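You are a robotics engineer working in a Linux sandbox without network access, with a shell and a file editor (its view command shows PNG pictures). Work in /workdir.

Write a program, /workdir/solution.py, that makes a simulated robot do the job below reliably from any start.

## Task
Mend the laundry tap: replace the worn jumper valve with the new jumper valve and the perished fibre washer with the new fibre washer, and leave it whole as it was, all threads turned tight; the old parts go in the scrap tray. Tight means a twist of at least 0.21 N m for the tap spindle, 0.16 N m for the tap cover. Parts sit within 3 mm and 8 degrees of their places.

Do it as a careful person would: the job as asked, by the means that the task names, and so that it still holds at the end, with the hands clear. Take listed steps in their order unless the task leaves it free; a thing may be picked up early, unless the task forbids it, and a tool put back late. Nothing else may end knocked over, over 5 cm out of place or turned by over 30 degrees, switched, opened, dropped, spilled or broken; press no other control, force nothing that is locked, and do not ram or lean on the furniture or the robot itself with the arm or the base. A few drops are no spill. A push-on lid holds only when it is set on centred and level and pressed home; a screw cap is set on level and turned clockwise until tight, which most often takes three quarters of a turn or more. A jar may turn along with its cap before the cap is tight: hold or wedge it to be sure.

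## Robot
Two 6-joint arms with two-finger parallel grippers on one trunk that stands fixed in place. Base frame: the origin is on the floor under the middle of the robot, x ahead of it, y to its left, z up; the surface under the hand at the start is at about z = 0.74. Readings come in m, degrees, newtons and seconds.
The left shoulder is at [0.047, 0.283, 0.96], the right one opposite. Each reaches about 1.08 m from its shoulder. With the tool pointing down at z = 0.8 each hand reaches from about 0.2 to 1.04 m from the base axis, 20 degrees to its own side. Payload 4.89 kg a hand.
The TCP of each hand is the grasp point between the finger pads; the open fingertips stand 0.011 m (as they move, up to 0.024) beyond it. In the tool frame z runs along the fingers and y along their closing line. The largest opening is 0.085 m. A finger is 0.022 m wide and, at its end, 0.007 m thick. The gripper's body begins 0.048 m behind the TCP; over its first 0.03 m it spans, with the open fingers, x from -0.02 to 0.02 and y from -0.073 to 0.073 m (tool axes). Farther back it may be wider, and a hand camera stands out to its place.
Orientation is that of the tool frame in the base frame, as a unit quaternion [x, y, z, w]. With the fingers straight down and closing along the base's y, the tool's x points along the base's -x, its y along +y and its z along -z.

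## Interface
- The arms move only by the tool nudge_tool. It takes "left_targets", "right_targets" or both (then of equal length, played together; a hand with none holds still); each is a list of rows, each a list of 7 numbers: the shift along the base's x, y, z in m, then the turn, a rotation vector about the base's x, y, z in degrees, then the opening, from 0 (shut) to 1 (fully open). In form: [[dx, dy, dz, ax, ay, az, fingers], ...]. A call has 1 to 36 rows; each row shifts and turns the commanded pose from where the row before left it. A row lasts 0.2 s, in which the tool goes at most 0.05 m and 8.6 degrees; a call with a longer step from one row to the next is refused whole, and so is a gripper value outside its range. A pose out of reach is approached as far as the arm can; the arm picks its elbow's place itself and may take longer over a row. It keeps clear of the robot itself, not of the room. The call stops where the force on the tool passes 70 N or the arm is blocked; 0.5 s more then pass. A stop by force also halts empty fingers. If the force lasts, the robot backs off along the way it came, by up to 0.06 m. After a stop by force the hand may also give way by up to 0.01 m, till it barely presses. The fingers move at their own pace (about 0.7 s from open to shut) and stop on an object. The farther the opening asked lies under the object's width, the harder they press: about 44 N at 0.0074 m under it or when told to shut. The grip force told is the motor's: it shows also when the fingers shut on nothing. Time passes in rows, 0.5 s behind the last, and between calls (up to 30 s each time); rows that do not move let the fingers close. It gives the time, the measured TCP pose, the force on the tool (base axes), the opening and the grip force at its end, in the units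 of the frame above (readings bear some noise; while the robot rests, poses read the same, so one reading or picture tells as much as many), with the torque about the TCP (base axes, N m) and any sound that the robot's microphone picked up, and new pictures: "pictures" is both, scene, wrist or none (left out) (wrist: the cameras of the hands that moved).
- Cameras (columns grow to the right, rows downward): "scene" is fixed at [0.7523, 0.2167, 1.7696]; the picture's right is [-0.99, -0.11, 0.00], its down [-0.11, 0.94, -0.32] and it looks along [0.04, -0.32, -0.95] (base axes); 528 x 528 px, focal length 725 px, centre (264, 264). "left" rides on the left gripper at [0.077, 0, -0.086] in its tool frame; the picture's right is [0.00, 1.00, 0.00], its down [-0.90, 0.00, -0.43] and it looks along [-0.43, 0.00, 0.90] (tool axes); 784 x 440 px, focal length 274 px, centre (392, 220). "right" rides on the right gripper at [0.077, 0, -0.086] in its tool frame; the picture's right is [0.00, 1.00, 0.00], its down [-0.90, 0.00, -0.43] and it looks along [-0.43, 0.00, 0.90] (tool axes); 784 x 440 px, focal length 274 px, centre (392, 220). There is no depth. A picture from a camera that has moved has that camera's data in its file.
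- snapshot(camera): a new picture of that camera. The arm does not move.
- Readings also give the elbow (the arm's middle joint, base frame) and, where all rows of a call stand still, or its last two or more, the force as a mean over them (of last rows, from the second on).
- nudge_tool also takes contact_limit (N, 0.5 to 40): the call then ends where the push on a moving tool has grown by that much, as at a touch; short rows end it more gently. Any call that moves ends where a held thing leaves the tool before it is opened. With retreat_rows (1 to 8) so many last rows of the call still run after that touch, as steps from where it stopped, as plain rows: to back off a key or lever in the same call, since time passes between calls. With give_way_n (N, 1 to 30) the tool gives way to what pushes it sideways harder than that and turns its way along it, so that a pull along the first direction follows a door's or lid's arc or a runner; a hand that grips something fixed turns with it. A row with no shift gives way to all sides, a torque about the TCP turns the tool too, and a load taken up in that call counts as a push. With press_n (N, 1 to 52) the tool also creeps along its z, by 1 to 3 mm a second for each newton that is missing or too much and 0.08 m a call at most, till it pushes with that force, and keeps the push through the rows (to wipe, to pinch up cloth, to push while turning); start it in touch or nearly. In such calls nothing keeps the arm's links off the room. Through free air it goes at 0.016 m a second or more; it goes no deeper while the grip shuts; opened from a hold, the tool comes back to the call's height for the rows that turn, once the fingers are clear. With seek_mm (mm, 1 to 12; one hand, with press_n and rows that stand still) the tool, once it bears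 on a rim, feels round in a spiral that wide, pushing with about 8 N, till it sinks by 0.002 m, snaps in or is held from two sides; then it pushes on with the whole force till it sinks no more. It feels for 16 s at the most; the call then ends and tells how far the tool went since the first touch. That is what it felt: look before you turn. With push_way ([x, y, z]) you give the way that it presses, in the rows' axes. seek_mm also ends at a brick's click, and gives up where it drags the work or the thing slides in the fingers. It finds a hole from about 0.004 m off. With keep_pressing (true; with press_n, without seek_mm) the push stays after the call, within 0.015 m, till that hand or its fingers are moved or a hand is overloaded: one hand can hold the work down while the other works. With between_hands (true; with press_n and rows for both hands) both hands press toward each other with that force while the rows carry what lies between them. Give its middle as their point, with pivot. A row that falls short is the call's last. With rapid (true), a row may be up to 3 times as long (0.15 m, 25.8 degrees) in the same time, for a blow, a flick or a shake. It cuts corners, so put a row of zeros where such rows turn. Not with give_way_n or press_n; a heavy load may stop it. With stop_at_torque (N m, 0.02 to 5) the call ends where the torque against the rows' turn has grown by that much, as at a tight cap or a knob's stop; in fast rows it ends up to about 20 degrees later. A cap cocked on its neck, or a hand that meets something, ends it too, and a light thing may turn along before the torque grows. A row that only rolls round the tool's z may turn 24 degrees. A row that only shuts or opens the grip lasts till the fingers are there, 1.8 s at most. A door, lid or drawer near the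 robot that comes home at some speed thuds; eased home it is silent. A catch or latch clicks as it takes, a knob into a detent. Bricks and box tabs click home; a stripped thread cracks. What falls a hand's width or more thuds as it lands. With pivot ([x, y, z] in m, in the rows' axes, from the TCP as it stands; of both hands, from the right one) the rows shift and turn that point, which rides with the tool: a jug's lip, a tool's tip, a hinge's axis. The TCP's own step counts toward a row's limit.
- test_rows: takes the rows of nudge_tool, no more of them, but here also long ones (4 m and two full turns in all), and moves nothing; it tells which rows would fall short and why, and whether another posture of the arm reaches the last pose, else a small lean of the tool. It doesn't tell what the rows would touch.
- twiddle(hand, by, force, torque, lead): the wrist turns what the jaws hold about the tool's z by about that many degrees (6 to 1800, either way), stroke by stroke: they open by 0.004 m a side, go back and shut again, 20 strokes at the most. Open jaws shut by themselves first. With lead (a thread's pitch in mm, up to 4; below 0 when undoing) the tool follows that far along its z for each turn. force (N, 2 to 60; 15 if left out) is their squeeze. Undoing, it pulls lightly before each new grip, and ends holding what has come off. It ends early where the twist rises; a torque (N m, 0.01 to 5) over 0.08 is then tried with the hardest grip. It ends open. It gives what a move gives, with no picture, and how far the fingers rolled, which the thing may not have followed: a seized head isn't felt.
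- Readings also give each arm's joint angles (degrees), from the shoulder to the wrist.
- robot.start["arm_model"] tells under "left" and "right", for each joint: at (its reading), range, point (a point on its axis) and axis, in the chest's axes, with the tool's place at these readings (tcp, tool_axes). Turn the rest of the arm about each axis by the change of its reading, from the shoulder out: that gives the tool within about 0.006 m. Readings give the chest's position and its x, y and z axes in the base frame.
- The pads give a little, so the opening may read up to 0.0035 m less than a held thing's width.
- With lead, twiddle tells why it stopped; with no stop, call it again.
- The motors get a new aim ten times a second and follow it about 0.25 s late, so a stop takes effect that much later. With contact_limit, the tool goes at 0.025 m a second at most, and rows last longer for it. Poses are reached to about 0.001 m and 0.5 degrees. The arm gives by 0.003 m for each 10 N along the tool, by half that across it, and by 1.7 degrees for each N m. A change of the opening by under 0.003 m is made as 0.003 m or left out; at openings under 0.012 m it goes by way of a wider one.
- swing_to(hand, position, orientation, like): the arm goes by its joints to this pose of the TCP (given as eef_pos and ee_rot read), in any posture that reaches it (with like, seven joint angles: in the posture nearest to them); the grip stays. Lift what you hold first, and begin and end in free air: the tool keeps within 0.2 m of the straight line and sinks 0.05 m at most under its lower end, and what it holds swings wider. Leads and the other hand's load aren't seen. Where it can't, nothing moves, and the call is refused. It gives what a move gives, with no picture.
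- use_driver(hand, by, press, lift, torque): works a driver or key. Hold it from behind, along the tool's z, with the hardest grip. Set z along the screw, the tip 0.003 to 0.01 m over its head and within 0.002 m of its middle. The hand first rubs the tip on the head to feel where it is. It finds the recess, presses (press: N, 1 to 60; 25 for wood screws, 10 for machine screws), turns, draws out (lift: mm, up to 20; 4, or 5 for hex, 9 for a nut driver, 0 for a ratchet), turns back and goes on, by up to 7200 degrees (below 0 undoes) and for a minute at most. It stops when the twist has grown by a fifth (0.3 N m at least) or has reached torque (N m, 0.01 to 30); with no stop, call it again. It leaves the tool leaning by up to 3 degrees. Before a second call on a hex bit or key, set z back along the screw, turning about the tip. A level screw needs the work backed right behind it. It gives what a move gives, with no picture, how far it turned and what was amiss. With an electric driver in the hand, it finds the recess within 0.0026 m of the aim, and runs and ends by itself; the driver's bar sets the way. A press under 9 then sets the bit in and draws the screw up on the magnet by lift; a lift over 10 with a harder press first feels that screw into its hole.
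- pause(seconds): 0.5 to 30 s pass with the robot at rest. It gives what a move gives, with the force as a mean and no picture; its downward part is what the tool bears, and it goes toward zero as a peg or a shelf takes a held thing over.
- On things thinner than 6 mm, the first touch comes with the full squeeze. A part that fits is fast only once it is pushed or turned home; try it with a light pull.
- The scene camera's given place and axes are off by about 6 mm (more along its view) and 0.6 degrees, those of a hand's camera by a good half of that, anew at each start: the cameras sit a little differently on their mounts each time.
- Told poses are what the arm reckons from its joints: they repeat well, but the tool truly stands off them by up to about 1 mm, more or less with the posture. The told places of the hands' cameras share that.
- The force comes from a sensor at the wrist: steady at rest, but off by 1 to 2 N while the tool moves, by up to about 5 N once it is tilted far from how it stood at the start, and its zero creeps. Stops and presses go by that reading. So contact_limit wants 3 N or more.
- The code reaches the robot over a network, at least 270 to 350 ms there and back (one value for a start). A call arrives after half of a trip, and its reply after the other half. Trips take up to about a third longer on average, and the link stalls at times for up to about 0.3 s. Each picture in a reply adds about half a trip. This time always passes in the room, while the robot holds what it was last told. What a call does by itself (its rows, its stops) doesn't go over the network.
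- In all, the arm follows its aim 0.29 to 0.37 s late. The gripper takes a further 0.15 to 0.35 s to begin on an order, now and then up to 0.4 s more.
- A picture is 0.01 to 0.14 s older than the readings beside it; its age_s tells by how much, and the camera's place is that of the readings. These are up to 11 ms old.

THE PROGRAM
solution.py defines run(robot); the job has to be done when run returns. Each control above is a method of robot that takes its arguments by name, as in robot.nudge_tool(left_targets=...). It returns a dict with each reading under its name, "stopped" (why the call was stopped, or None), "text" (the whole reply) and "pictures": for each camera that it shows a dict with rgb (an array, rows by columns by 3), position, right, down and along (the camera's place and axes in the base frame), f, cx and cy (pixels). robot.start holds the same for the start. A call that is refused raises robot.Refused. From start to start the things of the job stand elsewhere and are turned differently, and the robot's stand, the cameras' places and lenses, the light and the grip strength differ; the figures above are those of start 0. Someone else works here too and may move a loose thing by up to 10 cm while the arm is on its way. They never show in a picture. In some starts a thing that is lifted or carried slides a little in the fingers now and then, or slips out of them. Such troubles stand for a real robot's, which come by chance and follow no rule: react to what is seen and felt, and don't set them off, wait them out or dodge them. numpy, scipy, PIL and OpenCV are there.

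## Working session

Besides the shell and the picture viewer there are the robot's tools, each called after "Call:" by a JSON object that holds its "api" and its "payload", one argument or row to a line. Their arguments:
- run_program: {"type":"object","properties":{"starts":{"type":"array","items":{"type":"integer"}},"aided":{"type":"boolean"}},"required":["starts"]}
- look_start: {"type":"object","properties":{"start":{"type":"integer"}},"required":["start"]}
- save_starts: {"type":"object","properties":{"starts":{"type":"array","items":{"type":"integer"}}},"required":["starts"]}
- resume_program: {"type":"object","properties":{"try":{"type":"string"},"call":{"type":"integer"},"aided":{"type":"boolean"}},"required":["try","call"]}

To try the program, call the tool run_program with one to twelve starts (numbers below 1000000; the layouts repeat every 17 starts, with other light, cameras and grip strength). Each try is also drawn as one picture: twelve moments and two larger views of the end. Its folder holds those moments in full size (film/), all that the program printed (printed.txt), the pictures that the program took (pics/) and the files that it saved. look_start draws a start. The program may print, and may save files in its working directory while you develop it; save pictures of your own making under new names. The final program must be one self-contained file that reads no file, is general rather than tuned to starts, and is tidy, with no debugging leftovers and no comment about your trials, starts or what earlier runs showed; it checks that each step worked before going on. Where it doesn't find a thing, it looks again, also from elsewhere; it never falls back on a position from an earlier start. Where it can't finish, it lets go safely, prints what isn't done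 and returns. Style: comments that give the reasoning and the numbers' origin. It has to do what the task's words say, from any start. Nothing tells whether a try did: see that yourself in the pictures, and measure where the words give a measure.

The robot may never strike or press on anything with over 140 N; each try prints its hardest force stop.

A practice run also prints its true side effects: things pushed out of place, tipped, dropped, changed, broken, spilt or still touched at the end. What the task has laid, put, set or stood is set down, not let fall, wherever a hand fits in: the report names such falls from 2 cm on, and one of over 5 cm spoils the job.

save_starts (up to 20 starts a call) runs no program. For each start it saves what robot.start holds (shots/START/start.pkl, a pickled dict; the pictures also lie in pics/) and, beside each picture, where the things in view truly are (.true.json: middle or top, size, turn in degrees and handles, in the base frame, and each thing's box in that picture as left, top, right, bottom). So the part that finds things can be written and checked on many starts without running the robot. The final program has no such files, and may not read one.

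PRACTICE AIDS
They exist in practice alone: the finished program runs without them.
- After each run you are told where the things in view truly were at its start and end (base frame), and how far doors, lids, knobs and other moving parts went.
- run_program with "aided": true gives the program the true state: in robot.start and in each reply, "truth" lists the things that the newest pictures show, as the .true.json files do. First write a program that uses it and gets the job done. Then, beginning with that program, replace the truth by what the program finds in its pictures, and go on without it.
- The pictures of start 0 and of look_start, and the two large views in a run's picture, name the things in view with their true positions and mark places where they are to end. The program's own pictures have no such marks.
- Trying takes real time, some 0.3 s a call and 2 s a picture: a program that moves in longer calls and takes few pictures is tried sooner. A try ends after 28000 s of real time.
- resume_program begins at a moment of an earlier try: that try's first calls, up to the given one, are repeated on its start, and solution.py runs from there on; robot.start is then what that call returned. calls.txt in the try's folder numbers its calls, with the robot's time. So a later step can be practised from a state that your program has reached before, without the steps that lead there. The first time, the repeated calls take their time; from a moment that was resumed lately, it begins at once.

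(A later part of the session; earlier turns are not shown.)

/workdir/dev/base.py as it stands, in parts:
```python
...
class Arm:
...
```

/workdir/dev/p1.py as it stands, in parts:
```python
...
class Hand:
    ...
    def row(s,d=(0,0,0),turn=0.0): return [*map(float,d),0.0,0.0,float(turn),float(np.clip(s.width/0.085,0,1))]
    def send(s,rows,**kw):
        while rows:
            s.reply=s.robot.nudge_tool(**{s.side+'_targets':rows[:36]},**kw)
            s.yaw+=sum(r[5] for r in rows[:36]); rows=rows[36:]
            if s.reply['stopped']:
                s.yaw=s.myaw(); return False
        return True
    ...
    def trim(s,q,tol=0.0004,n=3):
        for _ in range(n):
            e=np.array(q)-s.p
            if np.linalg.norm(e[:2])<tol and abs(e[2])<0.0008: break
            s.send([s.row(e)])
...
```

```bash
cd /workdir; ls; ls dev; ls runs | tail -15; cat dev/p1.py
```

```text
dev
pics
runs
shots
solution.py
start0
base.py
cam.py
e1.py
e10.py
e11.py
e12.py
e13.py
e2.py
e3.py
e4.py
e5.py
e6.py
e7.py
e8.py
e9.py
layouts.pkl
mont.py
p1.py
011_start3
012_start3
013_start3
014_start3
015_start3
016_start3
017_start3
018_start3
019_start3
020_start100
020_start101
020_start102
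020_start103
020_start104
020_start105
"""Aided prototype: mechanics only, true places from the aid."""
import numpy as np, json
from scipy.spatial.transform import Rotation as Rot
DOWN = Rot.from_quat([0,1,0,0]); UP=np.array([0,0,1.0])
def down(yaw=0.0): return Rot.from_euler('z',yaw,degrees=True)*DOWN
def tip_beyond(w): return float(np.interp(w,[0,.018,.029,.038,.052,.058,.07,.085],[.0243,.024,.0235,.0225,.0205,.019,.016,.011]))
class Fail(Exception): pass
class Hand:
    def __init__(s,robot,side):
        s.robot,s.side,s.reply=robot,side,robot.start; s.width=0.085; s.yaw=0.0
    def __getitem__(s,k): return s.reply[s.side+'_'+k]
    @property
    def p(s): return np.array(s['eef_pos'])
    @property
    def R(s): return Rot.from_quat(s['ee_rot'])
    def myaw(s):
        x=s.R.apply([-1,0,0]); return np.degrees(np.arctan2(x[1],x[0]))
    def log(s,tag=''):
        ex=[l for l in s.reply['text'].split('\n') if not l.startswith(('left','right','chest','time','stopped','pictures'))]
        print('%6.1f'%s.reply['time_s'],tag,s['eef_pos'],'yaw %.1f'%s.myaw(),'F',s['force'],'Tz',s['wrist_torque'][2],'w',s['opening'],s['grasp_force'],(s.reply['stopped'] or '')[:90],ex or '')
    def row(s,d=(0,0,0),turn=0.0): return [*map(float,d),0.0,0.0,float(turn),float(np.clip(s.width/0.085,0,1))]
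    def send(s,rows,**kw):
        while rows:
            s.reply=s.robot.nudge_tool(**{s.side+'_targets':rows[:36]},**kw)
            s.yaw+=sum(r[5] for r in rows[:36]); rows=rows[36:]
            if s.reply['stopped']:
                s.yaw=s.myaw(); return False
        return True
    def path(s,*stops,step=0.045,**kw):
        p,yaw,rows=s.p,s.yaw,[]
        for q,y in stops:
            q=np.array(q,float); y=yaw if y is None else y
            n=int(max(1,np.ceil(np.linalg.norm(q-p)/step),np.ceil(abs(y-yaw)/23.5)))
            rows+=[s.row((q-p)/n,(y-yaw)/n)]*n; p,yaw=q,y
        return s.send(rows+[s.row()],**kw)
    def trim(s,q,tol=0.0004,n=3):
        for _ in range(n):
            e=np.array(q)-s.p
            if np.linalg.norm(e[:2])<tol and abs(e[2])<0.0008: break
            s.send([s.row(e)])
    def jaws(s,w): s.width=w; s.send([s.row()])
    def touch(s,depth,limit=4,step=0.004):
        n=int(np.ceil(depth/step)); return not s.send([s.row(-UP*depth/n)]*n,contact_limit=limit)
    def seek(s,press,mm=3):
        s.send([s.row()],press_n=press,seek_mm=mm); s.log('seek')
PARTS={ # foot above mat, height, width, tcp above foot
 'tap button':(0.136,0.012,0.018,0.0255),'cross handle':(0.116,0.020,0.058,0.021),'tap cover':(0.066,0.046,0.052,0.035),
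 'tap spindle':(0.075,0.068,0.029,0.0355),'worn jumper valve':(0.066,0.036,0.0064,0.0445),'jumper valve':(0.066,0.036,0.0064,0.0445),
 'perished fibre washer':(0.0807,0.003,0.038,0.018),'fibre washer':(0.0807,0.003,0.038,0.018)}
class Job:
    def __init__(s,robot):
        s.robot=robot; s.h=Hand(robot,'right'); s.T={}; s.take(robot.start); s.n=0; s.z0=0.749; s.high=s.z0+0.19; s.rec=[]
    def take(s,r):
        for t in r['truth']:
            o=s.T.get(t['name'])
            if o and 'centre' in t and t['name']!=getattr(s,'held',None) and np.linalg.norm(np.array(o['centre'])-t['centre'])>0.006: print('   MOVED',t['name'],o['centre'],'->',t['centre'],t.get('tilt'),'t',r['time_s'])
            s.T[t['name']]=t
    def look(s,tag,cam='right'):
        r=s.robot.snapshot(camera=cam); s.take(r); p=r['pictures'][cam]
        s.rec.append(dict(tag=tag,pic=p,truth=r['truth'],p=s.h.p,R=s.h['ee_rot'],w=s.h['opening'],t=r['time_s'])); return r
    def xy(s,n): return np.array(s.T[n]['centre'][:2])
    def at(s,xy,z): return np.array([xy[0],xy[1],z])
    def travel(s,xy,z,yaw):
        h=s.h; top=max(s.high,z)
        ok=h.path((s.at(h.p,max(top,h.p[2])),None),(s.at(xy,top),yaw),(s.at(xy,z),yaw))
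        if not ok: h.log('TRAVEL STOP')
        return ok
    def inhand(s,name,tag):
        s.look(tag+' '+name); t=s.T[name]; d=np.array(t['centre'])-s.h.p; d[2]+=PARTS[name][3]-PARTS[name][1]/2
        d=down(s.h.yaw).inv().apply(d)*1000
        bad=np.abs(d).max()>1.7 or t['tilt']>2
        print('      ',tag,name,np.round(d,1),'tilt',t['tilt'],'SLID' if bad else '')
        if s.h['grasp_force']<10 or s.h['opening']<PARTS[name][2]-0.004 or np.abs(d).max()>25:
            s.h.log('LOST'); s.robot.pause(seconds=2); s.look('lost '+name); s.look('lost '+name,'scene'); print('   LOST',s.T[name]); return False
        return True
    def spot(s,name):
        tap=s.tap; best=None; r=max(PARTS[name][2]/2,0.017)
        obs=[(s.xy('jumper valve'),0.012),(s.xy('fibre washer'),0.02)]+[(p,q) for p,q in s.parked]
        tr=s.T['scrap tray']; a=np.radians(tr['yaw']); u=np.array([np.cos(a),np.sin(a)]); v=np.array([-u[1],u[0]])
        for dx in np.arange(-0.30,0.05,0.01):
            for dy in np.arange(-0.11,0.08,0.01):
                p=tap+[dx,dy]; q=p-tr['centre'][:2]
                c=[np.linalg.norm(p-o)-ro-r for o,ro in obs]
                c.append(np.hypot(max(abs(q@u)-0.045,0),max(abs(q@v)-0.06,0))-r)
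                c.append(np.hypot(max(abs(dx)-0.075,0),max(abs(dy)-0.055,0))-r+0.01)
                c.append(np.hypot(dx,dy)-0.08)
                sc=min(min(c),0.035)-0.02*np.hypot(dx,2*(dy+0.01))
                if best is None or sc>best[0]: best=(sc,p)
        s.parked.append((best[1],r)); print('   spot',name,np.round(best[1]-tap,3),round(best[0],3)); return best[1]
    def park(s,name,xy,floor=None,yaw=0,extra=0.0):
        h=s.h; foot,H,w,g=PARTS[name]; floor=floor or s.z0
        h.path((s.at(h.p,s.high),None)); 
        if not s.inhand(name,'lifted'): return False
        s.travel(xy,floor+max(g,tip_beyond(w))+0.008+extra,yaw)
        if not s.inhand(name,'arrived'): return False
        h.touch(0.016+extra); h.log('set '+name)
        h.width=w+0.012; h.send([h.row()]); h.path((s.at(h.p,floor+H+0.024+0.012),None)); s.held=None; s.T.pop(name); s.look('parked '+name); print('      ',s.T.get(name))
        return True
    def fetch(s,name):
        h=s.h; foot,H,w,g=PARTS[name]; h.width=w+0.02
        for k in range(4):
            xy=s.xy(name); z=s.T[name]['foot_top_z'][0]; yaw=0
            if name=='tap spindle': yaw=(s.T[name]['yaw']-90+30)%60-30
            if name=='cross handle': yaw=(s.T[name]['yaw']+45)%90-45
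            s.travel(xy,z+H+0.024+0.015,yaw); s.look('hover '+name)
            if np.linalg.norm(s.xy(name)-xy)<0.004: break
        if s.T[name]['tilt']>10: raise Fail('lying '+name)
        if 'washer' in name and z<s.z0+0.006: g=0.023
        q=s.at(s.xy(name),z+g); h.path((q,None),step=0.02); h.trim(q); h.jaws(0); h.log('got '+name); s.held=name
        h.path((s.at(h.p,s.high),None))
        return s.inhand(name,'lifted')
    def grip_at_tap(s,name,yaw,lift=0.0):
        h=s.h; foot,H,w,g=PARTS[name]; h.width=w+0.016
        s.travel(s.tap,s.z0+foot+H+0.024+0.012,0); s.look('tap before '+name)
        s.tap=s.xy('tap body')-[0.019,0] if 'tap body' in s.T and 0 else s.tap
        q=s.at(s.tap,s.z0+foot+g+lift); h.path((s.at(q,h.p[2]),yaw),(q,yaw),step=0.025); h.trim(q); h.jaws(0); h.log('grip '+name); s.held=name
    def undo(s,name):
        h=s.h; foot,H,w,g=PARTS[name]; s.grip_at_tap(name,-150)
        for k in range(8):
            z=h.p[2]
            first=[h.row(turn=8)]*3 if k==0 else [h.row(turn=24)]
            h.send(first+[h.row(UP*(0.002 if i==0 else 0)+UP*0.0015*23/360,23) for i in range(12)]); h.log('undo %d'%k)
            if h['force'][2]>-3.0 and k>0:
                z1=h.p[2]; h.send([h.row(UP*0.003)]); h.log('pull')
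                if h['force'][2]>-3.0 and h.p[2]>z1+0.002: return
            q=s.at(s.tap,h.p[2]); h.width=w+(0.012 if 'spindle' in name else 0.008)
            h.send([h.row(),h.row(-UP*0.002)]+[h.row(turn=(-150-h.yaw)/13)]*13); h.trim(q); h.jaws(0)
        raise Fail('undo')
    def screw(s,name):
        h=s.h; foot,H,w,g=PARTS[name]; yaw0=h.yaw
        for k in range(9):
            h.width=w+(0.012 if 'spindle' in name else 0.008)
            z=s.z0+foot+g+0.006-k*0.00125 if k<5 else h.p[2]
            q=s.at(s.tap,z)
            n=int(np.ceil(abs(yaw0-h.yaw)/23.5))
            h.send([h.row()]+[h.row((q-h.p)/max(n,1),(yaw0-h.yaw)/max(n,1))]*max(n,1)); h.trim(q); h.jaws(0); h.log('regrip')
            d=23.08 if k<4 else 12; n=int(round(300/d))
            h.send([h.row(-UP*((0.003 if k==0 else 0.001) if i==0 else 0)-UP*0.0015*d/360,-d) for i in range(n)],stop_at_torque=0.15); h.log('screw %d'%k)
            if h.reply['stopped']: break
        tr=[]
        for i in range(30):
            h.send([h.row(turn=-(2.5 if 'cover' in name else 1.5))]); tr.append((round(h.myaw(),1),h['wrist_torque'][2]))
            if h['wrist_torque'][2]>0.45: break
        print('   tighten',tr); h.log('tight'); h.jaws(w+0.014); h.path((s.at(h.p,s.z0+0.143+0.036),None),(s.at(h.p,s.z0+0.143+0.036),0)); s.look('after '+name); print('      ',s.T[name],s.T.get('tap body')); s.held=None
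    def put(s,name,entry,yaw=0):
        h=s.h; foot,H,w,g=PARTS[name]
        q=s.at(s.tap,s.z0+entry+g+0.004); s.travel(s.tap,q[2],yaw); h.trim(q)
        if not s.inhand(name,'arrived'): return None
        goal=s.z0+foot+g+(0.006 if name in('tap spindle','tap cover') else 0)
        for k in range(3):
            h.touch(h.p[2]-goal+0.004); h.log('in %.4f'%(h.p[2]-goal))
            if h.p[2]-goal<(0.003 if name!='jumper valve' else 0.011) or 'washer' in name or 'button' in name: break
            h.seek(8)
            if h.p[2]-goal<0.003: break
        return h.p[2]-goal
    def run(s):
        h=s.h; L=Hand(s.robot,'left'); s.parked=[]
        s.look('start','scene')
        L.path(([0.45,0.36,1.15],None)); h.reply=L.reply; s.look('clear','scene')
        s.tap=s.xy('tap button')
        h.path((s.at(h.p,max(h.p[2],1.07)),None),(s.at(s.tap+[-0.17,-0.02],1.07),None),(s.at(s.tap+[-0.17,-0.02],1.0),None)); s.look('survey')
        h.path((s.at(s.tap+[-0.02,-0.02],1.0),None)); s.look('survey')
        h.width=0.05
        for yaw,dz in [(0,0.04),(-150,0.04),(-75,0.07),(75,0.07),(150,0.04)]:
            off=down(yaw).apply([-0.03 if dz>0.05 else 0,0,0])
            h.path((s.at(s.tap+off[:2],0.897+dz),yaw)); s.look('calib')
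        h.width=0; h.path((s.at(s.tap,0.897+0.034),0)); h.touch(0.02); h.log('touch button')
        h.path((h.p+UP*0.012,None))
        s.grip_at_tap('tap button',0)
        fs=[]; z=h.p[2]
        for i in range(12):
            h.send([h.row(UP*(0.003 if i==0 else 0.001))]); fs.append((round((h.p[2]-z)*1000,1),h['force'][2]))
            if h.p[2]>z+0.003: break
        print('   pull',fs)
        if h['force'][2]<-8: raise Fail('tap lifts')
        def keep(name,xy,**kw):
            for k in range(3):
                if s.park(name,xy,**kw): return
                h.width=0.05; h.path((s.at(h.p,s.high+0.03),None)); s.held=None; s.look('lost '+name)
                if 'worn' not in name and 'perished' not in name: return
                if not s.fetch(name): continue
        keep('tap button',s.spot('tap button'))
        s.grip_at_tap('cross handle',0); keep('cross handle',s.spot('cross handle'))
        s.undo('tap cover'); keep('tap cover',s.spot('tap cover'))
        s.undo('tap spindle'); keep('tap spindle',s.spot('tap spindle'))
        def tray(k):
            t=s.T['scrap tray']; a=np.radians(t['yaw']+90); return s.xy('scrap tray')+k*np.array([np.cos(a),np.sin(a)])
        s.grip_at_tap('worn jumper valve',0); keep('worn jumper valve',tray(0.032),floor=s.z0+0.004)
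        s.grip_at_tap('perished fibre washer',0); keep('perished fibre washer',tray(-0.018),floor=s.z0+0.004,yaw=(s.T['scrap tray']['yaw']+180)%180-90)
        def fit(name,entry,yaw=0):
            for k in range(3):
                if not s.fetch(name): s.held=None; continue
                y=yaw
                if name=='tap spindle' or name=='tap cover': y=150
                r=s.put(name,entry,y)
                if r is not None: return r
                s.held=None
            raise Fail('fit '+name)
        def leave(name,top):
            h.jaws(PARTS[name][2]+0.012); h.path((s.at(h.p,s.z0+top+0.036),None)); s.look('after '+name); s.held=None; print('      ',s.T[name])
        fit('jumper valve',0.083); leave('jumper valve',0.102)
        fit('fibre washer',0.102); z=s.z0+0.0807+0.018
        for yaw in (90,0):
            h.width=0.047; h.send([h.row()]); h.path((s.at(s.tap,z),yaw)); h.trim(s.at(s.tap,z),0.0003); h.jaws(0.0385); h.log('centre')
        leave('fibre washer',0.102)
        fit('tap spindle',0.102); s.screw('tap spindle')
        fit('tap cover',0.143); s.screw('tap cover')
        fit('cross handle',0.143); leave('cross handle',0.143)
        fit('tap button',0.143); h.seek(12)
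        fs=[]
        for i in range(12):
            h.send([h.row(-UP*0.002)]); fs.append((h.p[2],h['force'][2]))
            if h['force'][2]>42 or 'click' in h.reply['text']: break
        print('   press',fs); h.log()
        h.send([h.row(UP*0.008)]); leave('tap button',0.148)
        h.width=0; h.send([h.row()]); h.touch(0.02); h.log('touch button'); h.path((h.p+UP*0.05,None))
def run(robot):
    j=Job(robot)
    try: j.run(); print('DONE')
    except Fail as e: print('FAIL',e)
    finally:
        import pickle; pickle.dump(j.rec,open('rec.pkl','wb'))
```

```bash
cd /workdir; cat dev/cam.py; cat dev/mont.py; cat dev/base.py
```

```text
import json,numpy as np,cv2
from PIL import Image
def load(f):
    d=json.load(open(f[:-4]+'.json')); d={k:np.array(v) if isinstance(v,list) else v for k,v in d.items()}
    d['rgb']=np.array(Image.open(f).convert('RGB')); return d
def proj(c,P):
    q=np.atleast_2d(P)-c['position']; z=q@c['along']
    return np.stack([c['cx']+c['f']*(q@c['right'])/z,c['cy']+c['f']*(q@c['down'])/z],-1)
def ortho(c,ctr,half,res):
    n=int(2*half/res); g=(np.arange(n)-(n-1)/2)*res
    Y,X=np.meshgrid(g,g)
    P=np.stack([ctr[0]+X,ctr[1]+Y,np.full_like(X,ctr[2])],-1).reshape(-1,3)
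    uv=(proj(c,P)-0.5).reshape(n,n,2).astype(np.float32)
    return cv2.remap(c['rgb'],uv[...,0],uv[...,1],cv2.INTER_CUBIC)
import sys
from PIL import Image
# usage: mont.py out cols scale [crop x0,y0,x1,y1] files...
out=sys.argv[1]; cols=int(sys.argv[2]); sc=float(sys.argv[3]); a=sys.argv[4:]
crop=None
if ',' in a[0]: crop=tuple(map(int,a[0].split(','))); a=a[1:]
ims=[Image.open(f).convert('RGB') for f in a]
if crop: ims=[i.crop(crop) for i in ims]
ims=[i.resize((int(i.width*sc),int(i.height*sc)),Image.LANCZOS) for i in ims]
w=max(i.width for i in ims);h=max(i.height for i in ims)
W=Image.new('RGB',(w*cols,h*((len(ims)+cols-1)//cols)))
for k,i in enumerate(ims): W.paste(i,((k%cols)*w,(k//cols)*h))
W.save(out)
import numpy as np, cv2
from scipy.spatial.transform import Rotation as Rot
DOWN = Rot.from_quat([0,1,0,0])
def down(yaw=0.0): return Rot.from_euler('z',yaw,degrees=True)*DOWN
class Arm:
    def __init__(s, robot, side):
        s.robot=robot; s.side=side; s.r=robot.start; s.grip=min(1.0,s.r[side+'_opening']/0.085)
    def __getitem__(s,k): return s.r[s.side+'_'+k]
    @property
    def p(s): return np.array(s['eef_pos'])
    @property
    def R(s): return Rot.from_quat(s['ee_rot'])
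    def rows(s, rows, **kw):
        rows=[[float(x) for x in r] for r in rows]
        s.r=s.robot.nudge_tool(**{s.side+'_targets':rows},**kw); s.grip=rows[-1][6]; return s.r
    def log(s,tag=''):
        print(tag,'p',s['eef_pos'],'rv',np.round((s.R*DOWN.inv()).as_rotvec(degrees=True),1).tolist(),'F',s['force'],'T',s['wrist_torque'],'open',s['opening'],'gf',s['grasp_force'],'j6',s['joint angles'][-1],(s.r['stopped'] or '')[:70])
    def move(s,p=None,R=None,grip=None,step=0.04,turn=8.0,**kw):
        d=np.zeros(3) if p is None else np.array(p)-s.p
        a=np.zeros(3) if R is None else (R*s.R.inv()).as_rotvec(degrees=True)
        g=s.grip if grip is None else grip
        n=int(max(1,np.ceil(np.linalg.norm(d)/step),np.ceil(np.linalg.norm(a)/turn)))
        rows=[[*(d/n),*(a/n),g]]*n
        while rows:
            s.rows(rows[:36],**kw); rows=rows[36:]
            if s.r['stopped']: break
        return s.r
    def snap(s,cam=None):
        return s.robot.snapshot(camera=cam or s.side)['pictures'][cam or s.side]
CAMP=np.array([0.077,0,-0.086]); CAMD=np.array([-0.432,0,0.902])
def view_pose(target, dist, R):
    return np.array(target)-R.apply(CAMD)*dist-R.apply(CAMP)
def truth(r):
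    t=r['truth']
    if isinstance(t,dict): t=t.get('things',t)
    return {x['name']:x for x in t}
def op(w): return max(0.0,min(1.0,w/0.085))
def show(r,names=None):
    for n,t in truth(r).items():
        if names is None or n in names: print('   ',n,t.get('centre'),t.get('size'),t.get('yaw'),t.get('tilt'),t.get('foot_top_z'))
def grip(A,w,n=1):
    return A.rows([[0,0,0,0,0,0,op(w)]]*n)
def go(A,p,R=None,**kw):
    R=R or A.R
    A.move(p,R,**{k:v for k,v in kw.items() if k!='pictures'})
    if not A.r['stopped']: A.move(p,R,**({'pictures':kw['pictures']} if 'pictures' in kw else {}))
def lower(A,z,lim=4,step=0.003):
    A.move([A.p[0],A.p[1],z],None,step=step,contact_limit=lim); A.log('lower')
def up(A,z,**kw): A.move([A.p[0],A.p[1],z],**kw)
def brief(r):
    print('  |',' / '.join(l for l in r['text'].split('\n') if not l.startswith(('left','chest','right_j','right_el','right_ee','right_f','right_w','right_o','right_g'))))
def yaw(A): 
    x=A.R.apply([-1,0,0]); return np.degrees(np.arctan2(x[1],x[0]))
def goy(A,p,y,g=None,n=3,tol=0.00025,**kw):
    # go with yaw handled without wrap
    if g is not None: A.grip=g
    d=y-yaw(A)
    while abs(d)>100:
        A.rows([[0,0,0,0,0,np.sign(d)*20,A.grip]]*4); d=y-yaw(A)
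    for i in range(n):
        A.move(p,down(y))
        if np.linalg.norm(A.p-p)<tol: break
    if kw: A.rows([[0,0,0,0,0,0,A.grip]],**kw)
```

```bash
cd /workdir; sed -i "s/t.get('tilt'),'t',r\['time_s'\])/t.get('tilt'),'t',s.h.reply['time_s'])/; s/w=s.h\['opening'\],t=r\['time_s'\]))/w=s.h['opening'],t=s.h.reply['time_s']))/" dev/p1.py; grep -n "r\['time_s'\]" dev/p1.py; cp dev/p1.py solution.py
```

```text
(no output)
```

Call:
{"api": "run_program", "payload": {
  "starts": [106],
  "aided": true
}}

```text
start 106: the program crashed; ended at 15 s after 12 calls; force stops 0; side effects: none; picture: runs/021_start106/film.png
truly, at the start (base frame, m): jumper valve middle [0.842, -0.261, 0.767], turned 52.0 degrees; fibre washer middle [0.555, -0.118, 0.76], turned -180.0 degrees; cross handle middle [0.82, -0.168, 0.875], turned -180.0 degrees; tap spindle middle [0.82, -0.168, 0.858], turned -180.0 degrees; tap cover middle [0.82, -0.168, 0.838], turned 180.0 degrees; tap button middle [0.82, -0.168, 0.891], turned -180.0 degrees; tap scrap top [0.699, -0.306, 0.753], turned 92.0 degrees; tap leaflet middle [0.694, -0.549, 0.873], turned 162.0 degrees; scrap tray middle [0.699, -0.306, 0.76], turned 92.0 degrees; apricot towel middle [0.364, -0.17, 0.759], its own corners [[0.454, -0.084, 0.747], [0.271, -0.088, 0.747], [0.283, -0.265, 0.792], [0.456, -0.272, 0.747]], 30% lying open; tap body middle [0.839, -0.168, 0.79], turned 180.0 degrees
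truly, at the end (base frame, m): jumper valve middle [0.842, -0.261, 0.767], turned 52.0 degrees; fibre washer middle [0.555, -0.118, 0.76], turned -180.0 degrees; cross handle middle [0.82, -0.168, 0.875], turned -180.0 degrees; tap spindle middle [0.82, -0.168, 0.858], turned -180.0 degrees; tap cover middle [0.82, -0.168, 0.838], turned 180.0 degrees; tap button middle [0.82, -0.168, 0.891], turned -180.0 degrees; tap scrap top [0.699, -0.306, 0.753], turned 92.0 degrees; tap body middle [0.839, -0.168, 0.79], turned 180.0 degrees; tap board middle [0.82, -0.193, 0.753], turned 180.0 degrees; scrap tray middle [0.699, -0.306, 0.76], turned 92.0 degrees; tap leaflet middle [0.694, -0.549, 0.873], turned 162.0 degrees
Traceback (most recent call last):
  File "solution.py", line 219, in run
    try: j.run(); print('DONE')
         ~~~~~^^
  File "solution.py", line 166, in run
    h.path((s.at(s.tap+off[:2],0.897+dz),yaw)); s.look('calib')
    ~~~~~~^^^^^^^^^^^^^^^^^^^^^^^^^^^^^^^^^^^^
  File "solution.py", line 35, in path
    return s.send(rows+[s.row()],**kw)
           ~~~~~~^^^^^^^^^^^^^^^^^^^^^
  File "solution.py", line 24, in send
    s.reply=s.robot.nudge_tool(**{s.side+'_targets':rows[:36]},**kw)
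            ~~~~~~~~~~~~~~~~~~^^^^^^^^^^^^^^^^^^^^^^^^^^^^^^^^^^^^^^
Refused: row 1 steps farther than a row can; nothing moved
```

```bash
cd /workdir; cat > dev/e14.py <<'EOF'
def run(robot):
    A=Arm(robot,'right')
    sg=1
    for d in [(0,0,0.001),(0,0,0.003),(0,0,0.006),(0,0,0.02),(0.001,0,0),(0.002,0,0),(0.004,0,0),(0.01,0,0)]:
        for t in (12,23.5):
            try:
                robot.nudge_tool(right_targets=[[d[0]*sg,d[1],d[2]*sg,0,0,t*sg,1]]); print(d,t,'ok'); sg=-sg
            except robot.Refused as e: print(d,t,'refused')
    r=robot.nudge_tool(right_targets=[[0,0,0,0,0,0,1]],pictures='wrist'); print(r.keys()); print(r['pictures']['right'].keys())
    r=robot.snapshot(camera='right'); print(r.keys()); print(r['text']); print({k:v for k,v in r['pictures']['right'].items() if k!='rgb'})
    r=robot.test_rows(right_targets=[[0.5,0,-0.3,0,0,0,1]]); print(r)
    print(robot.start['arm_model']['right'])
EOF
cat dev/base.py dev/e14.py > solution.py
```

```text
(no output)
```

Call:
{"api": "run_program", "payload": {
  "starts": [3],
  "aided": true
}}

```text
start 3: the program ran to its end; ended at 12 s after 19 calls; force stops 0; side effects: none; picture: runs/022_start3/film.png
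truly, at the start (base frame, m): jumper valve middle [0.65, -0.15, 0.767], turned -98.0 degrees; fibre washer middle [0.555, -0.068, 0.76], turned -180.0 degrees; cross handle middle [0.82, -0.118, 0.875], turned -180.0 degrees; tap spindle middle [0.82, -0.118, 0.858], turned -180.0 degrees; tap cover middle [0.82, -0.118, 0.838], turned 180.0 degrees; tap button middle [0.82, -0.118, 0.891], turned -180.0 degrees; tap scrap top [0.558, -0.198, 0.753], turned 180.0 degrees; tap leaflet middle [0.728, -0.429, 0.873], turned 177.0 degrees; scrap tray middle [0.558, -0.198, 0.76], turned 180.0 degrees
truly, at the end (base frame, m): jumper valve middle [0.65, -0.15, 0.767], turned -98.0 degrees; fibre washer middle [0.555, -0.068, 0.76], turned -180.0 degrees; cross handle middle [0.82, -0.118, 0.875], turned -180.0 degrees; tap spindle middle [0.82, -0.118, 0.858], turned -180.0 degrees; tap cover middle [0.82, -0.118, 0.838], turned 180.0 degrees; tap button middle [0.82, -0.118, 0.891], turned -180.0 degrees; tap scrap top [0.558, -0.198, 0.753], turned 180.0 degrees; tap leaflet middle [0.728, -0.429, 0.873], turned 177.0 degrees; scrap tray middle [0.558, -0.198, 0.76], turned 180.0 degrees
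xt': 'right hand would fall short: row 1 (row 1: joint 3 at its end (1 is at the shoulder); short by 0.065 m and 0.0 degrees; no clear posture reaches the last pose from here; it does with the tool turned by [5.0, -29.0, 0.0] degrees about the base axes)', 'right hand would fall short': 'row 1 (row 1: joint 3 at its end (1 is at the shoulder); short by 0.065 m and 0.0 degrees; no clear posture reaches the last pose from here; it does with the tool turned by [5.0, -29.0, 0.0] degrees about the base axes)', 'truth': [{'name': 'jumper valve', 'centre': [0.65, -0.15, 0.767], 'size': [0.018, 0.018, 0.036], 'yaw': -98.0, 'tilt': 0, 'foot_top_z': [0.749, 0.785]}, {'name': 'fibre washer', 'centre': [0.555, -0.068, 0.76], 'size': [0.038, 0.038, 0.003], 'yaw': -180.0, 'tilt': 0, 'foot_top_z': [0.759, 0.762]}, {'name': 'cross handle', 'centre': [0.82, -0.118, 0.875], 'size': [0.058, 0.058, 0.02], 'yaw': -180.0, 'tilt': 0, 'foot_top_z': [0.865, 0.885]}, {'name': 'tap spindle', 'centre': [0.82, -0.118, 0.858], 'size': [0.029, 0.033, 0.068], 'yaw': -180.0, 'tilt': 0, 'foot_top_z': [0.824, 0.892]}, {'name': 'tap cover', 'centre': [0.82, -0.118, 0.838], 'size': [0.052, 0.052, 0.046], 'yaw': 180.0, 'tilt': 0, 'foot_top_z': [0.815, 0.861]}, {'name': 'tap button', 'centre': [0.82, -0.118, 0.891], 'size': [0.018, 0.018, 0.012], 'yaw': -180.0, 'tilt': 0, 'foot_top_z': [0.885, 0.897]}, {'name': 'tap scrap', 'top': [0.558, -0.198, 0.753], 'size': [0.084, 0.114], 'yaw': 180.0}, {'name': 'tap leaflet', 'centre': [0.728, -0.429, 0.873], 'size': [0.42, 0.193, 0.265], 'yaw': 177.0, 'tilt': 0, 'foot_top_z': [0.74, 1.005]}, {'name': 'scrap tray', 'centre': [0.558, -0.198, 0.76], 'size': [0.09, 0.12, 0.022], 'yaw': 180.0, 'tilt': 0, 'foot_top_z': [0.749, 0.771]}], 'pictures': {}}
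{'at': [-16.82, -4.49, 0.0, 100.82, 96.34, 90.07, -16.85], 'range': [[-170.0, 170.0], [-95.0, 112.0], [0.0, 0.0], [2.0, 164.0], [-66.0, 273.0], [-170.0, 170.0], [-175.0, 175.0]], 'point': [[0.06, -0.42, 0.0], [0.0999, -0.2879, 0.0], [0.0999, -0.2879, 0.0], [0.0302, -0.4037, 0.4237], [0.4031, -0.5164, 0.3804], [0.4399, -0.3948, 0.3804], [0.5356, -0.4239, 0.2805]], 'axis': [[0.0, 0.0, 1.0], [0.2893, 0.9572, 0.0], [0.0, 0.0, 0.0], [0.2893, 0.9572, 0.0], [-0.2893, -0.9572, 0.0], [-0.9572, 0.2893, -0.0001], [-0.0003, -0.0012, -1.0]], 'slides': [False, False, False, False, False, False, False], 'tcp': [0.5355, -0.424, 0.1384], 'tool_axes': [[-1.0, -0.0006, 0.0003], [-0.0006, 1.0, -0.0012], [-0.0003, -0.0012, -1.0]]}
```

```bash
cd /workdir; head -22 runs/022_start3/printed.txt | cut -c1-900
```

```text
(0, 0, 0.001) 12 ok
(0, 0, 0.001) 23.5 ok
(0, 0, 0.003) 12 refused
(0, 0, 0.003) 23.5 refused
(0, 0, 0.006) 12 refused
(0, 0, 0.006) 23.5 refused
(0, 0, 0.02) 12 refused
(0, 0, 0.02) 23.5 refused
(0.001, 0, 0) 12 ok
(0.001, 0, 0) 23.5 ok
(0.002, 0, 0) 12 ok
(0.002, 0, 0) 23.5 ok
(0.004, 0, 0) 12 refused
(0.004, 0, 0) 23.5 refused
(0.01, 0, 0) 12 refused
(0.01, 0, 0) 23.5 refused
dict_keys(['stopped', 'text', 'time_s', 'left_eef_pos', 'left_ee_rot', 'left_force', 'left_mean force', 'left_wrist_torque', 'left_opening', 'left_grasp_force', 'left_joint angles', 'left_elbow', 'right_eef_pos', 'right_ee_rot', 'right_force', 'right_mean force', 'right_wrist_torque', 'right_opening', 'right_grasp_force', 'right_joint angles', 'right_elbow', "right joints allow a turn about the tool's z of", 'chest position', 'chest axes', 'truth', 'pictures'])
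dict_keys(['position', 'right', 'down', 'along', 'f', 'cx', 'cy', 'age_s', 'rgb'])
dict_keys(['stopped', 'text', 'taken', 'truth', 'pictures'])
taken
{'position': array([ 0.471 , -0.3808,  1.184 ]), 'right': array([ 0.5623,  0.827 , -0.0029]), 'down': array([ 0.7461, -0.5059,  0.4328]), 'along': array([ 0.3564, -0.2455, -0.9014]), 'f': 273.7, 'cx': 392.0, 'cy': 220.0, 'age_s': 0.047}
{'stopped': None, 'text': 'right hand would fall short: row 1 (row 1: joint 3 at its end (1 is at the shoulder); short by 0.065 m and 0.0 degrees; no clear posture reaches the last pose from here; it does with the tool turned by [5.0, -29.0, 0.0] degrees about the base axes)', 'right hand would fall short': 'row 1 (row 1: joint 3 at its end (1 is at the shoulder); short by 0.065 m and 0.0 degrees; no clear posture reaches the last pose from here; it does with the tool turned by [5.0, -29.0, 0.0] degrees about the base axes)', 'truth': [{'name': 'jumper valve', 'centre': [0.65, -0.15, 0.767], 'size': [0.018, 0.018, 0.036], 'yaw': -98.0, 'tilt': 0, 'foot_top_z': [0.749, 0.785]}, {'name': 'fibre washer', 'centre': [0.555, -0.068, 0.76], 'size': [0.038, 0.038, 0.003], 'yaw': -180.0, 'tilt': 0, 'foot_top_z': [0.759, 0.762]}, {'name': 'cross handle', 'centre': [0.82, -0.118, 0.875], 'size': [0
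```

```bash
cd /workdir; python - <<'EOF'
s=open('dev/p1.py').read()
s=s.replace("""            n=int(max(1,np.ceil(np.linalg.norm(q-p)/step),np.ceil(abs(y-yaw)/23.5)))
            rows+=[s.row((q-p)/n,(y-yaw)/n)]*n; p,yaw=q,y
""","""            L=np.linalg.norm(q-p); n=int(max(1,np.ceil(L/step))); a=np.clip(y-yaw,-8.4*n,8.4*n); b=y-yaw-a; m=int(np.ceil(abs(b)/23.5))
            rows+=[s.row((0,0,0),b/max(m,1))]*m+[s.row((q-p)/n,a/n)]*n; p,yaw=q,y
""")
s=s.replace("""h.send(first+[h.row(UP*(0.002 if i==0 else 0)+UP*0.0015*23/360,23) for i in range(12)])""","""h.send(first+[h.row(UP*(0.001 if i<2 else 0)+UP*0.0015*23/360,23) for i in range(12)])""")
s=s.replace("""            n=int(np.ceil(abs(yaw0-h.yaw)/23.5))
            h.send([h.row()]+[h.row((q-h.p)/max(n,1),(yaw0-h.yaw)/max(n,1))]*max(n,1)); h.trim(q)""","""            n=int(np.ceil(abs(yaw0-h.yaw)/23.5))
            h.send([h.row()]+[h.row((0,0,0),(yaw0-h.yaw)/max(n,1))]*n+[h.row(q-h.p)]); h.trim(q)""")
s=s.replace("""h.row(-UP*((0.003 if k==0 else 0.001) if i==0 else 0)-UP*0.0015*d/360,-d)""","""h.row(-UP*(0.001 if i<(3 if k==0 else 1) else 0)-UP*0.0015*d/360,-d)""")
open('dev/p1.py','w').write(s)
EOF
cp dev/p1.py solution.py
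```

```text
(no output)
```

Call:
{"api": "run_program", "payload": {
  "starts": [106],
  "aided": true
}}

```text
start 106: the program ran to its end; ended at 581 s after 319 calls; force stops 0; side effects: none; picture: runs/023_start106/film.png
truly, at the start (base frame, m): jumper valve middle [0.842, -0.261, 0.767], turned 52.0 degrees; fibre washer middle [0.555, -0.118, 0.76], turned -180.0 degrees; cross handle middle [0.82, -0.168, 0.875], turned -180.0 degrees; tap spindle middle [0.82, -0.168, 0.858], turned -180.0 degrees; tap cover middle [0.82, -0.168, 0.838], turned 180.0 degrees; tap button middle [0.82, -0.168, 0.891], turned -180.0 degrees; tap scrap top [0.699, -0.306, 0.753], turned 92.0 degrees; tap leaflet middle [0.694, -0.549, 0.873], turned 162.0 degrees; scrap tray middle [0.699, -0.306, 0.76], turned 92.0 degrees; apricot towel middle [0.364, -0.17, 0.759], its own corners [[0.454, -0.084, 0.747], [0.271, -0.088, 0.747], [0.283, -0.265, 0.792], [0.456, -0.272, 0.747]], 30% lying open; tap body middle [0.839, -0.168, 0.79], turned 180.0 degrees
truly, at the end (base frame, m): jumper valve middle [0.82, -0.168, 0.833], turned 50.0 degrees; fibre washer middle [0.821, -0.168, 0.831], turned -170.0 degrees; cross handle middle [0.82, -0.168, 0.875], turned -180.0 degrees; tap cover middle [0.821, -0.168, 0.838], turned -122.0 degrees; tap button middle [0.821, -0.168, 0.891], turned -158.0 degrees; worn jumper valve middle [0.668, -0.307, 0.771], turned -180.0 degrees; perished fibre washer middle [0.718, -0.306, 0.754], turned -178.0 degrees; tap scrap top [0.699, -0.306, 0.753], turned 92.0 degrees; tap body middle [0.839, -0.168, 0.79], turned 180.0 degrees; tap board middle [0.82, -0.193, 0.753], turned 180.0 degrees; scrap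 tray middle [0.699, -0.306, 0.76], turned 92.0 degrees; tap leaflet middle [0.694, -0.549, 0.873], turned 162.0 degrees
.float64(-73.7), 0.2), (np.float64(-76.1), 0.24), (np.float64(-78.8), 0.27), (np.float64(-81.0), 0.28), (np.float64(-83.7), 0.3), (np.float64(-86.2), 0.32), (np.float64(-88.4), 0.58)]
 508.6 tight [0.8199, -0.1673, 0.8503] yaw -88.4 F [0.3, 0.1, 0.6] Tz 0.58 w 0.0516 35.9  
       {'name': 'tap cover', 'centre': [0.82, -0.168, 0.838], 'size': [0.052, 0.052, 0.046], 'yaw': -122.0, 'tilt': 0, 'foot_top_z': [0.815, 0.861]} {'name': 'tap body', 'centre': [0.839, -0.168, 0.79], 'size': [0.188, 0.11, 0.083], 'yaw': 180.0, 'tilt': 0, 'foot_top_z': [0.749, 0.832]}
 521.7 got cross handle [0.6202, -0.1978, 0.7701] yaw 0.5 F [-0.6, 0.2, 0.4] Tz 0.03 w 0.058 35.4  
       lifted cross handle [-0.2 -0.2  0.3] tilt 0 
       arrived cross handle [-0.3 -0.2 -0.4] tilt 0 
 530.2 in -0.0004 [0.8201, -0.1677, 0.8856] yaw 0.5 F [-0.1, 0.6, 0.8] Tz 0.03 w 0.058 36.2 stopped in row 9 (right hand): the force on the tool changed by as much as was asked; the  
       {'name': 'cross handle', 'centre': [0.82, -0.168, 0.875], 'size': [0.058, 0.058, 0.02], 'yaw': -180.0, 'tilt': 0, 'foot_top_z': [0.865, 0.885]}
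 540.1 got tap button [0.7003, -0.178, 0.775] yaw 0.0 F [-0.6, 0.8, 0.7] Tz 0.02 w 0.018 36.2  
       lifted tap button [ 0.5 -0.1  0.2] tilt 0 
       arrived tap button [ 0.6 -0.4 -0.4] tilt 0 
 550.2 in 0.0058 [0.82, -0.1676, 0.9163] yaw 0.0 F [-0.4, 0.4, 0.0] Tz -0.01 w 0.0177 35.6 stopped in row 4 (right hand): the force on the tool changed by as much as was asked; the  
 556.7 seek [0.8211, -0.1675, 0.9121] yaw -0.0 F [-1.5, -0.3, 1.6] Tz 0.02 w 0.0177 35.7 stopped in row 1 (right hand): it sank and bears again, or is held from two sides; the com ['the right tool went since the first touch: [0.001, 0.0002, 0.0001]']
   press [(np.float64(0.9121), 4.0), (np.float64(0.912), 7.6), (np.float64(0.912), 11.3), (np.float64(0.9119), 15.0), (np.float64(0.9118), 18.6), (np.float64(0.9118), 22.1), (np.float64(0.9108), 24.1), (np.float64(0.9098), 26.9), (np.float64(0.9085), 27.4), (np.float64(0.908), 29.9), (np.float64(0.908), 38.0), (np.float64(0.908), 35.9)]
 570.5  [0.8215, -0.1675, 0.908] yaw 0.0 F [-6.4, -1.5, 35.9] Tz 0.01 w 0.0177 35.8  
       {'name': 'tap button', 'centre': [0.821, -0.168, 0.891], 'size': [0.018, 0.018, 0.012], 'yaw': -158.0, 'tilt': 0, 'foot_top_z': [0.885, 0.897]}
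 578.9 touch button [0.8217, -0.1676, 0.9201] yaw -0.0 F [-0.8, 0.7, 1.1] Tz 0.01 w 0.0 25.9 stopped in row 3 (right hand): the force on the tool changed by as much as was asked; the  
DONE
```

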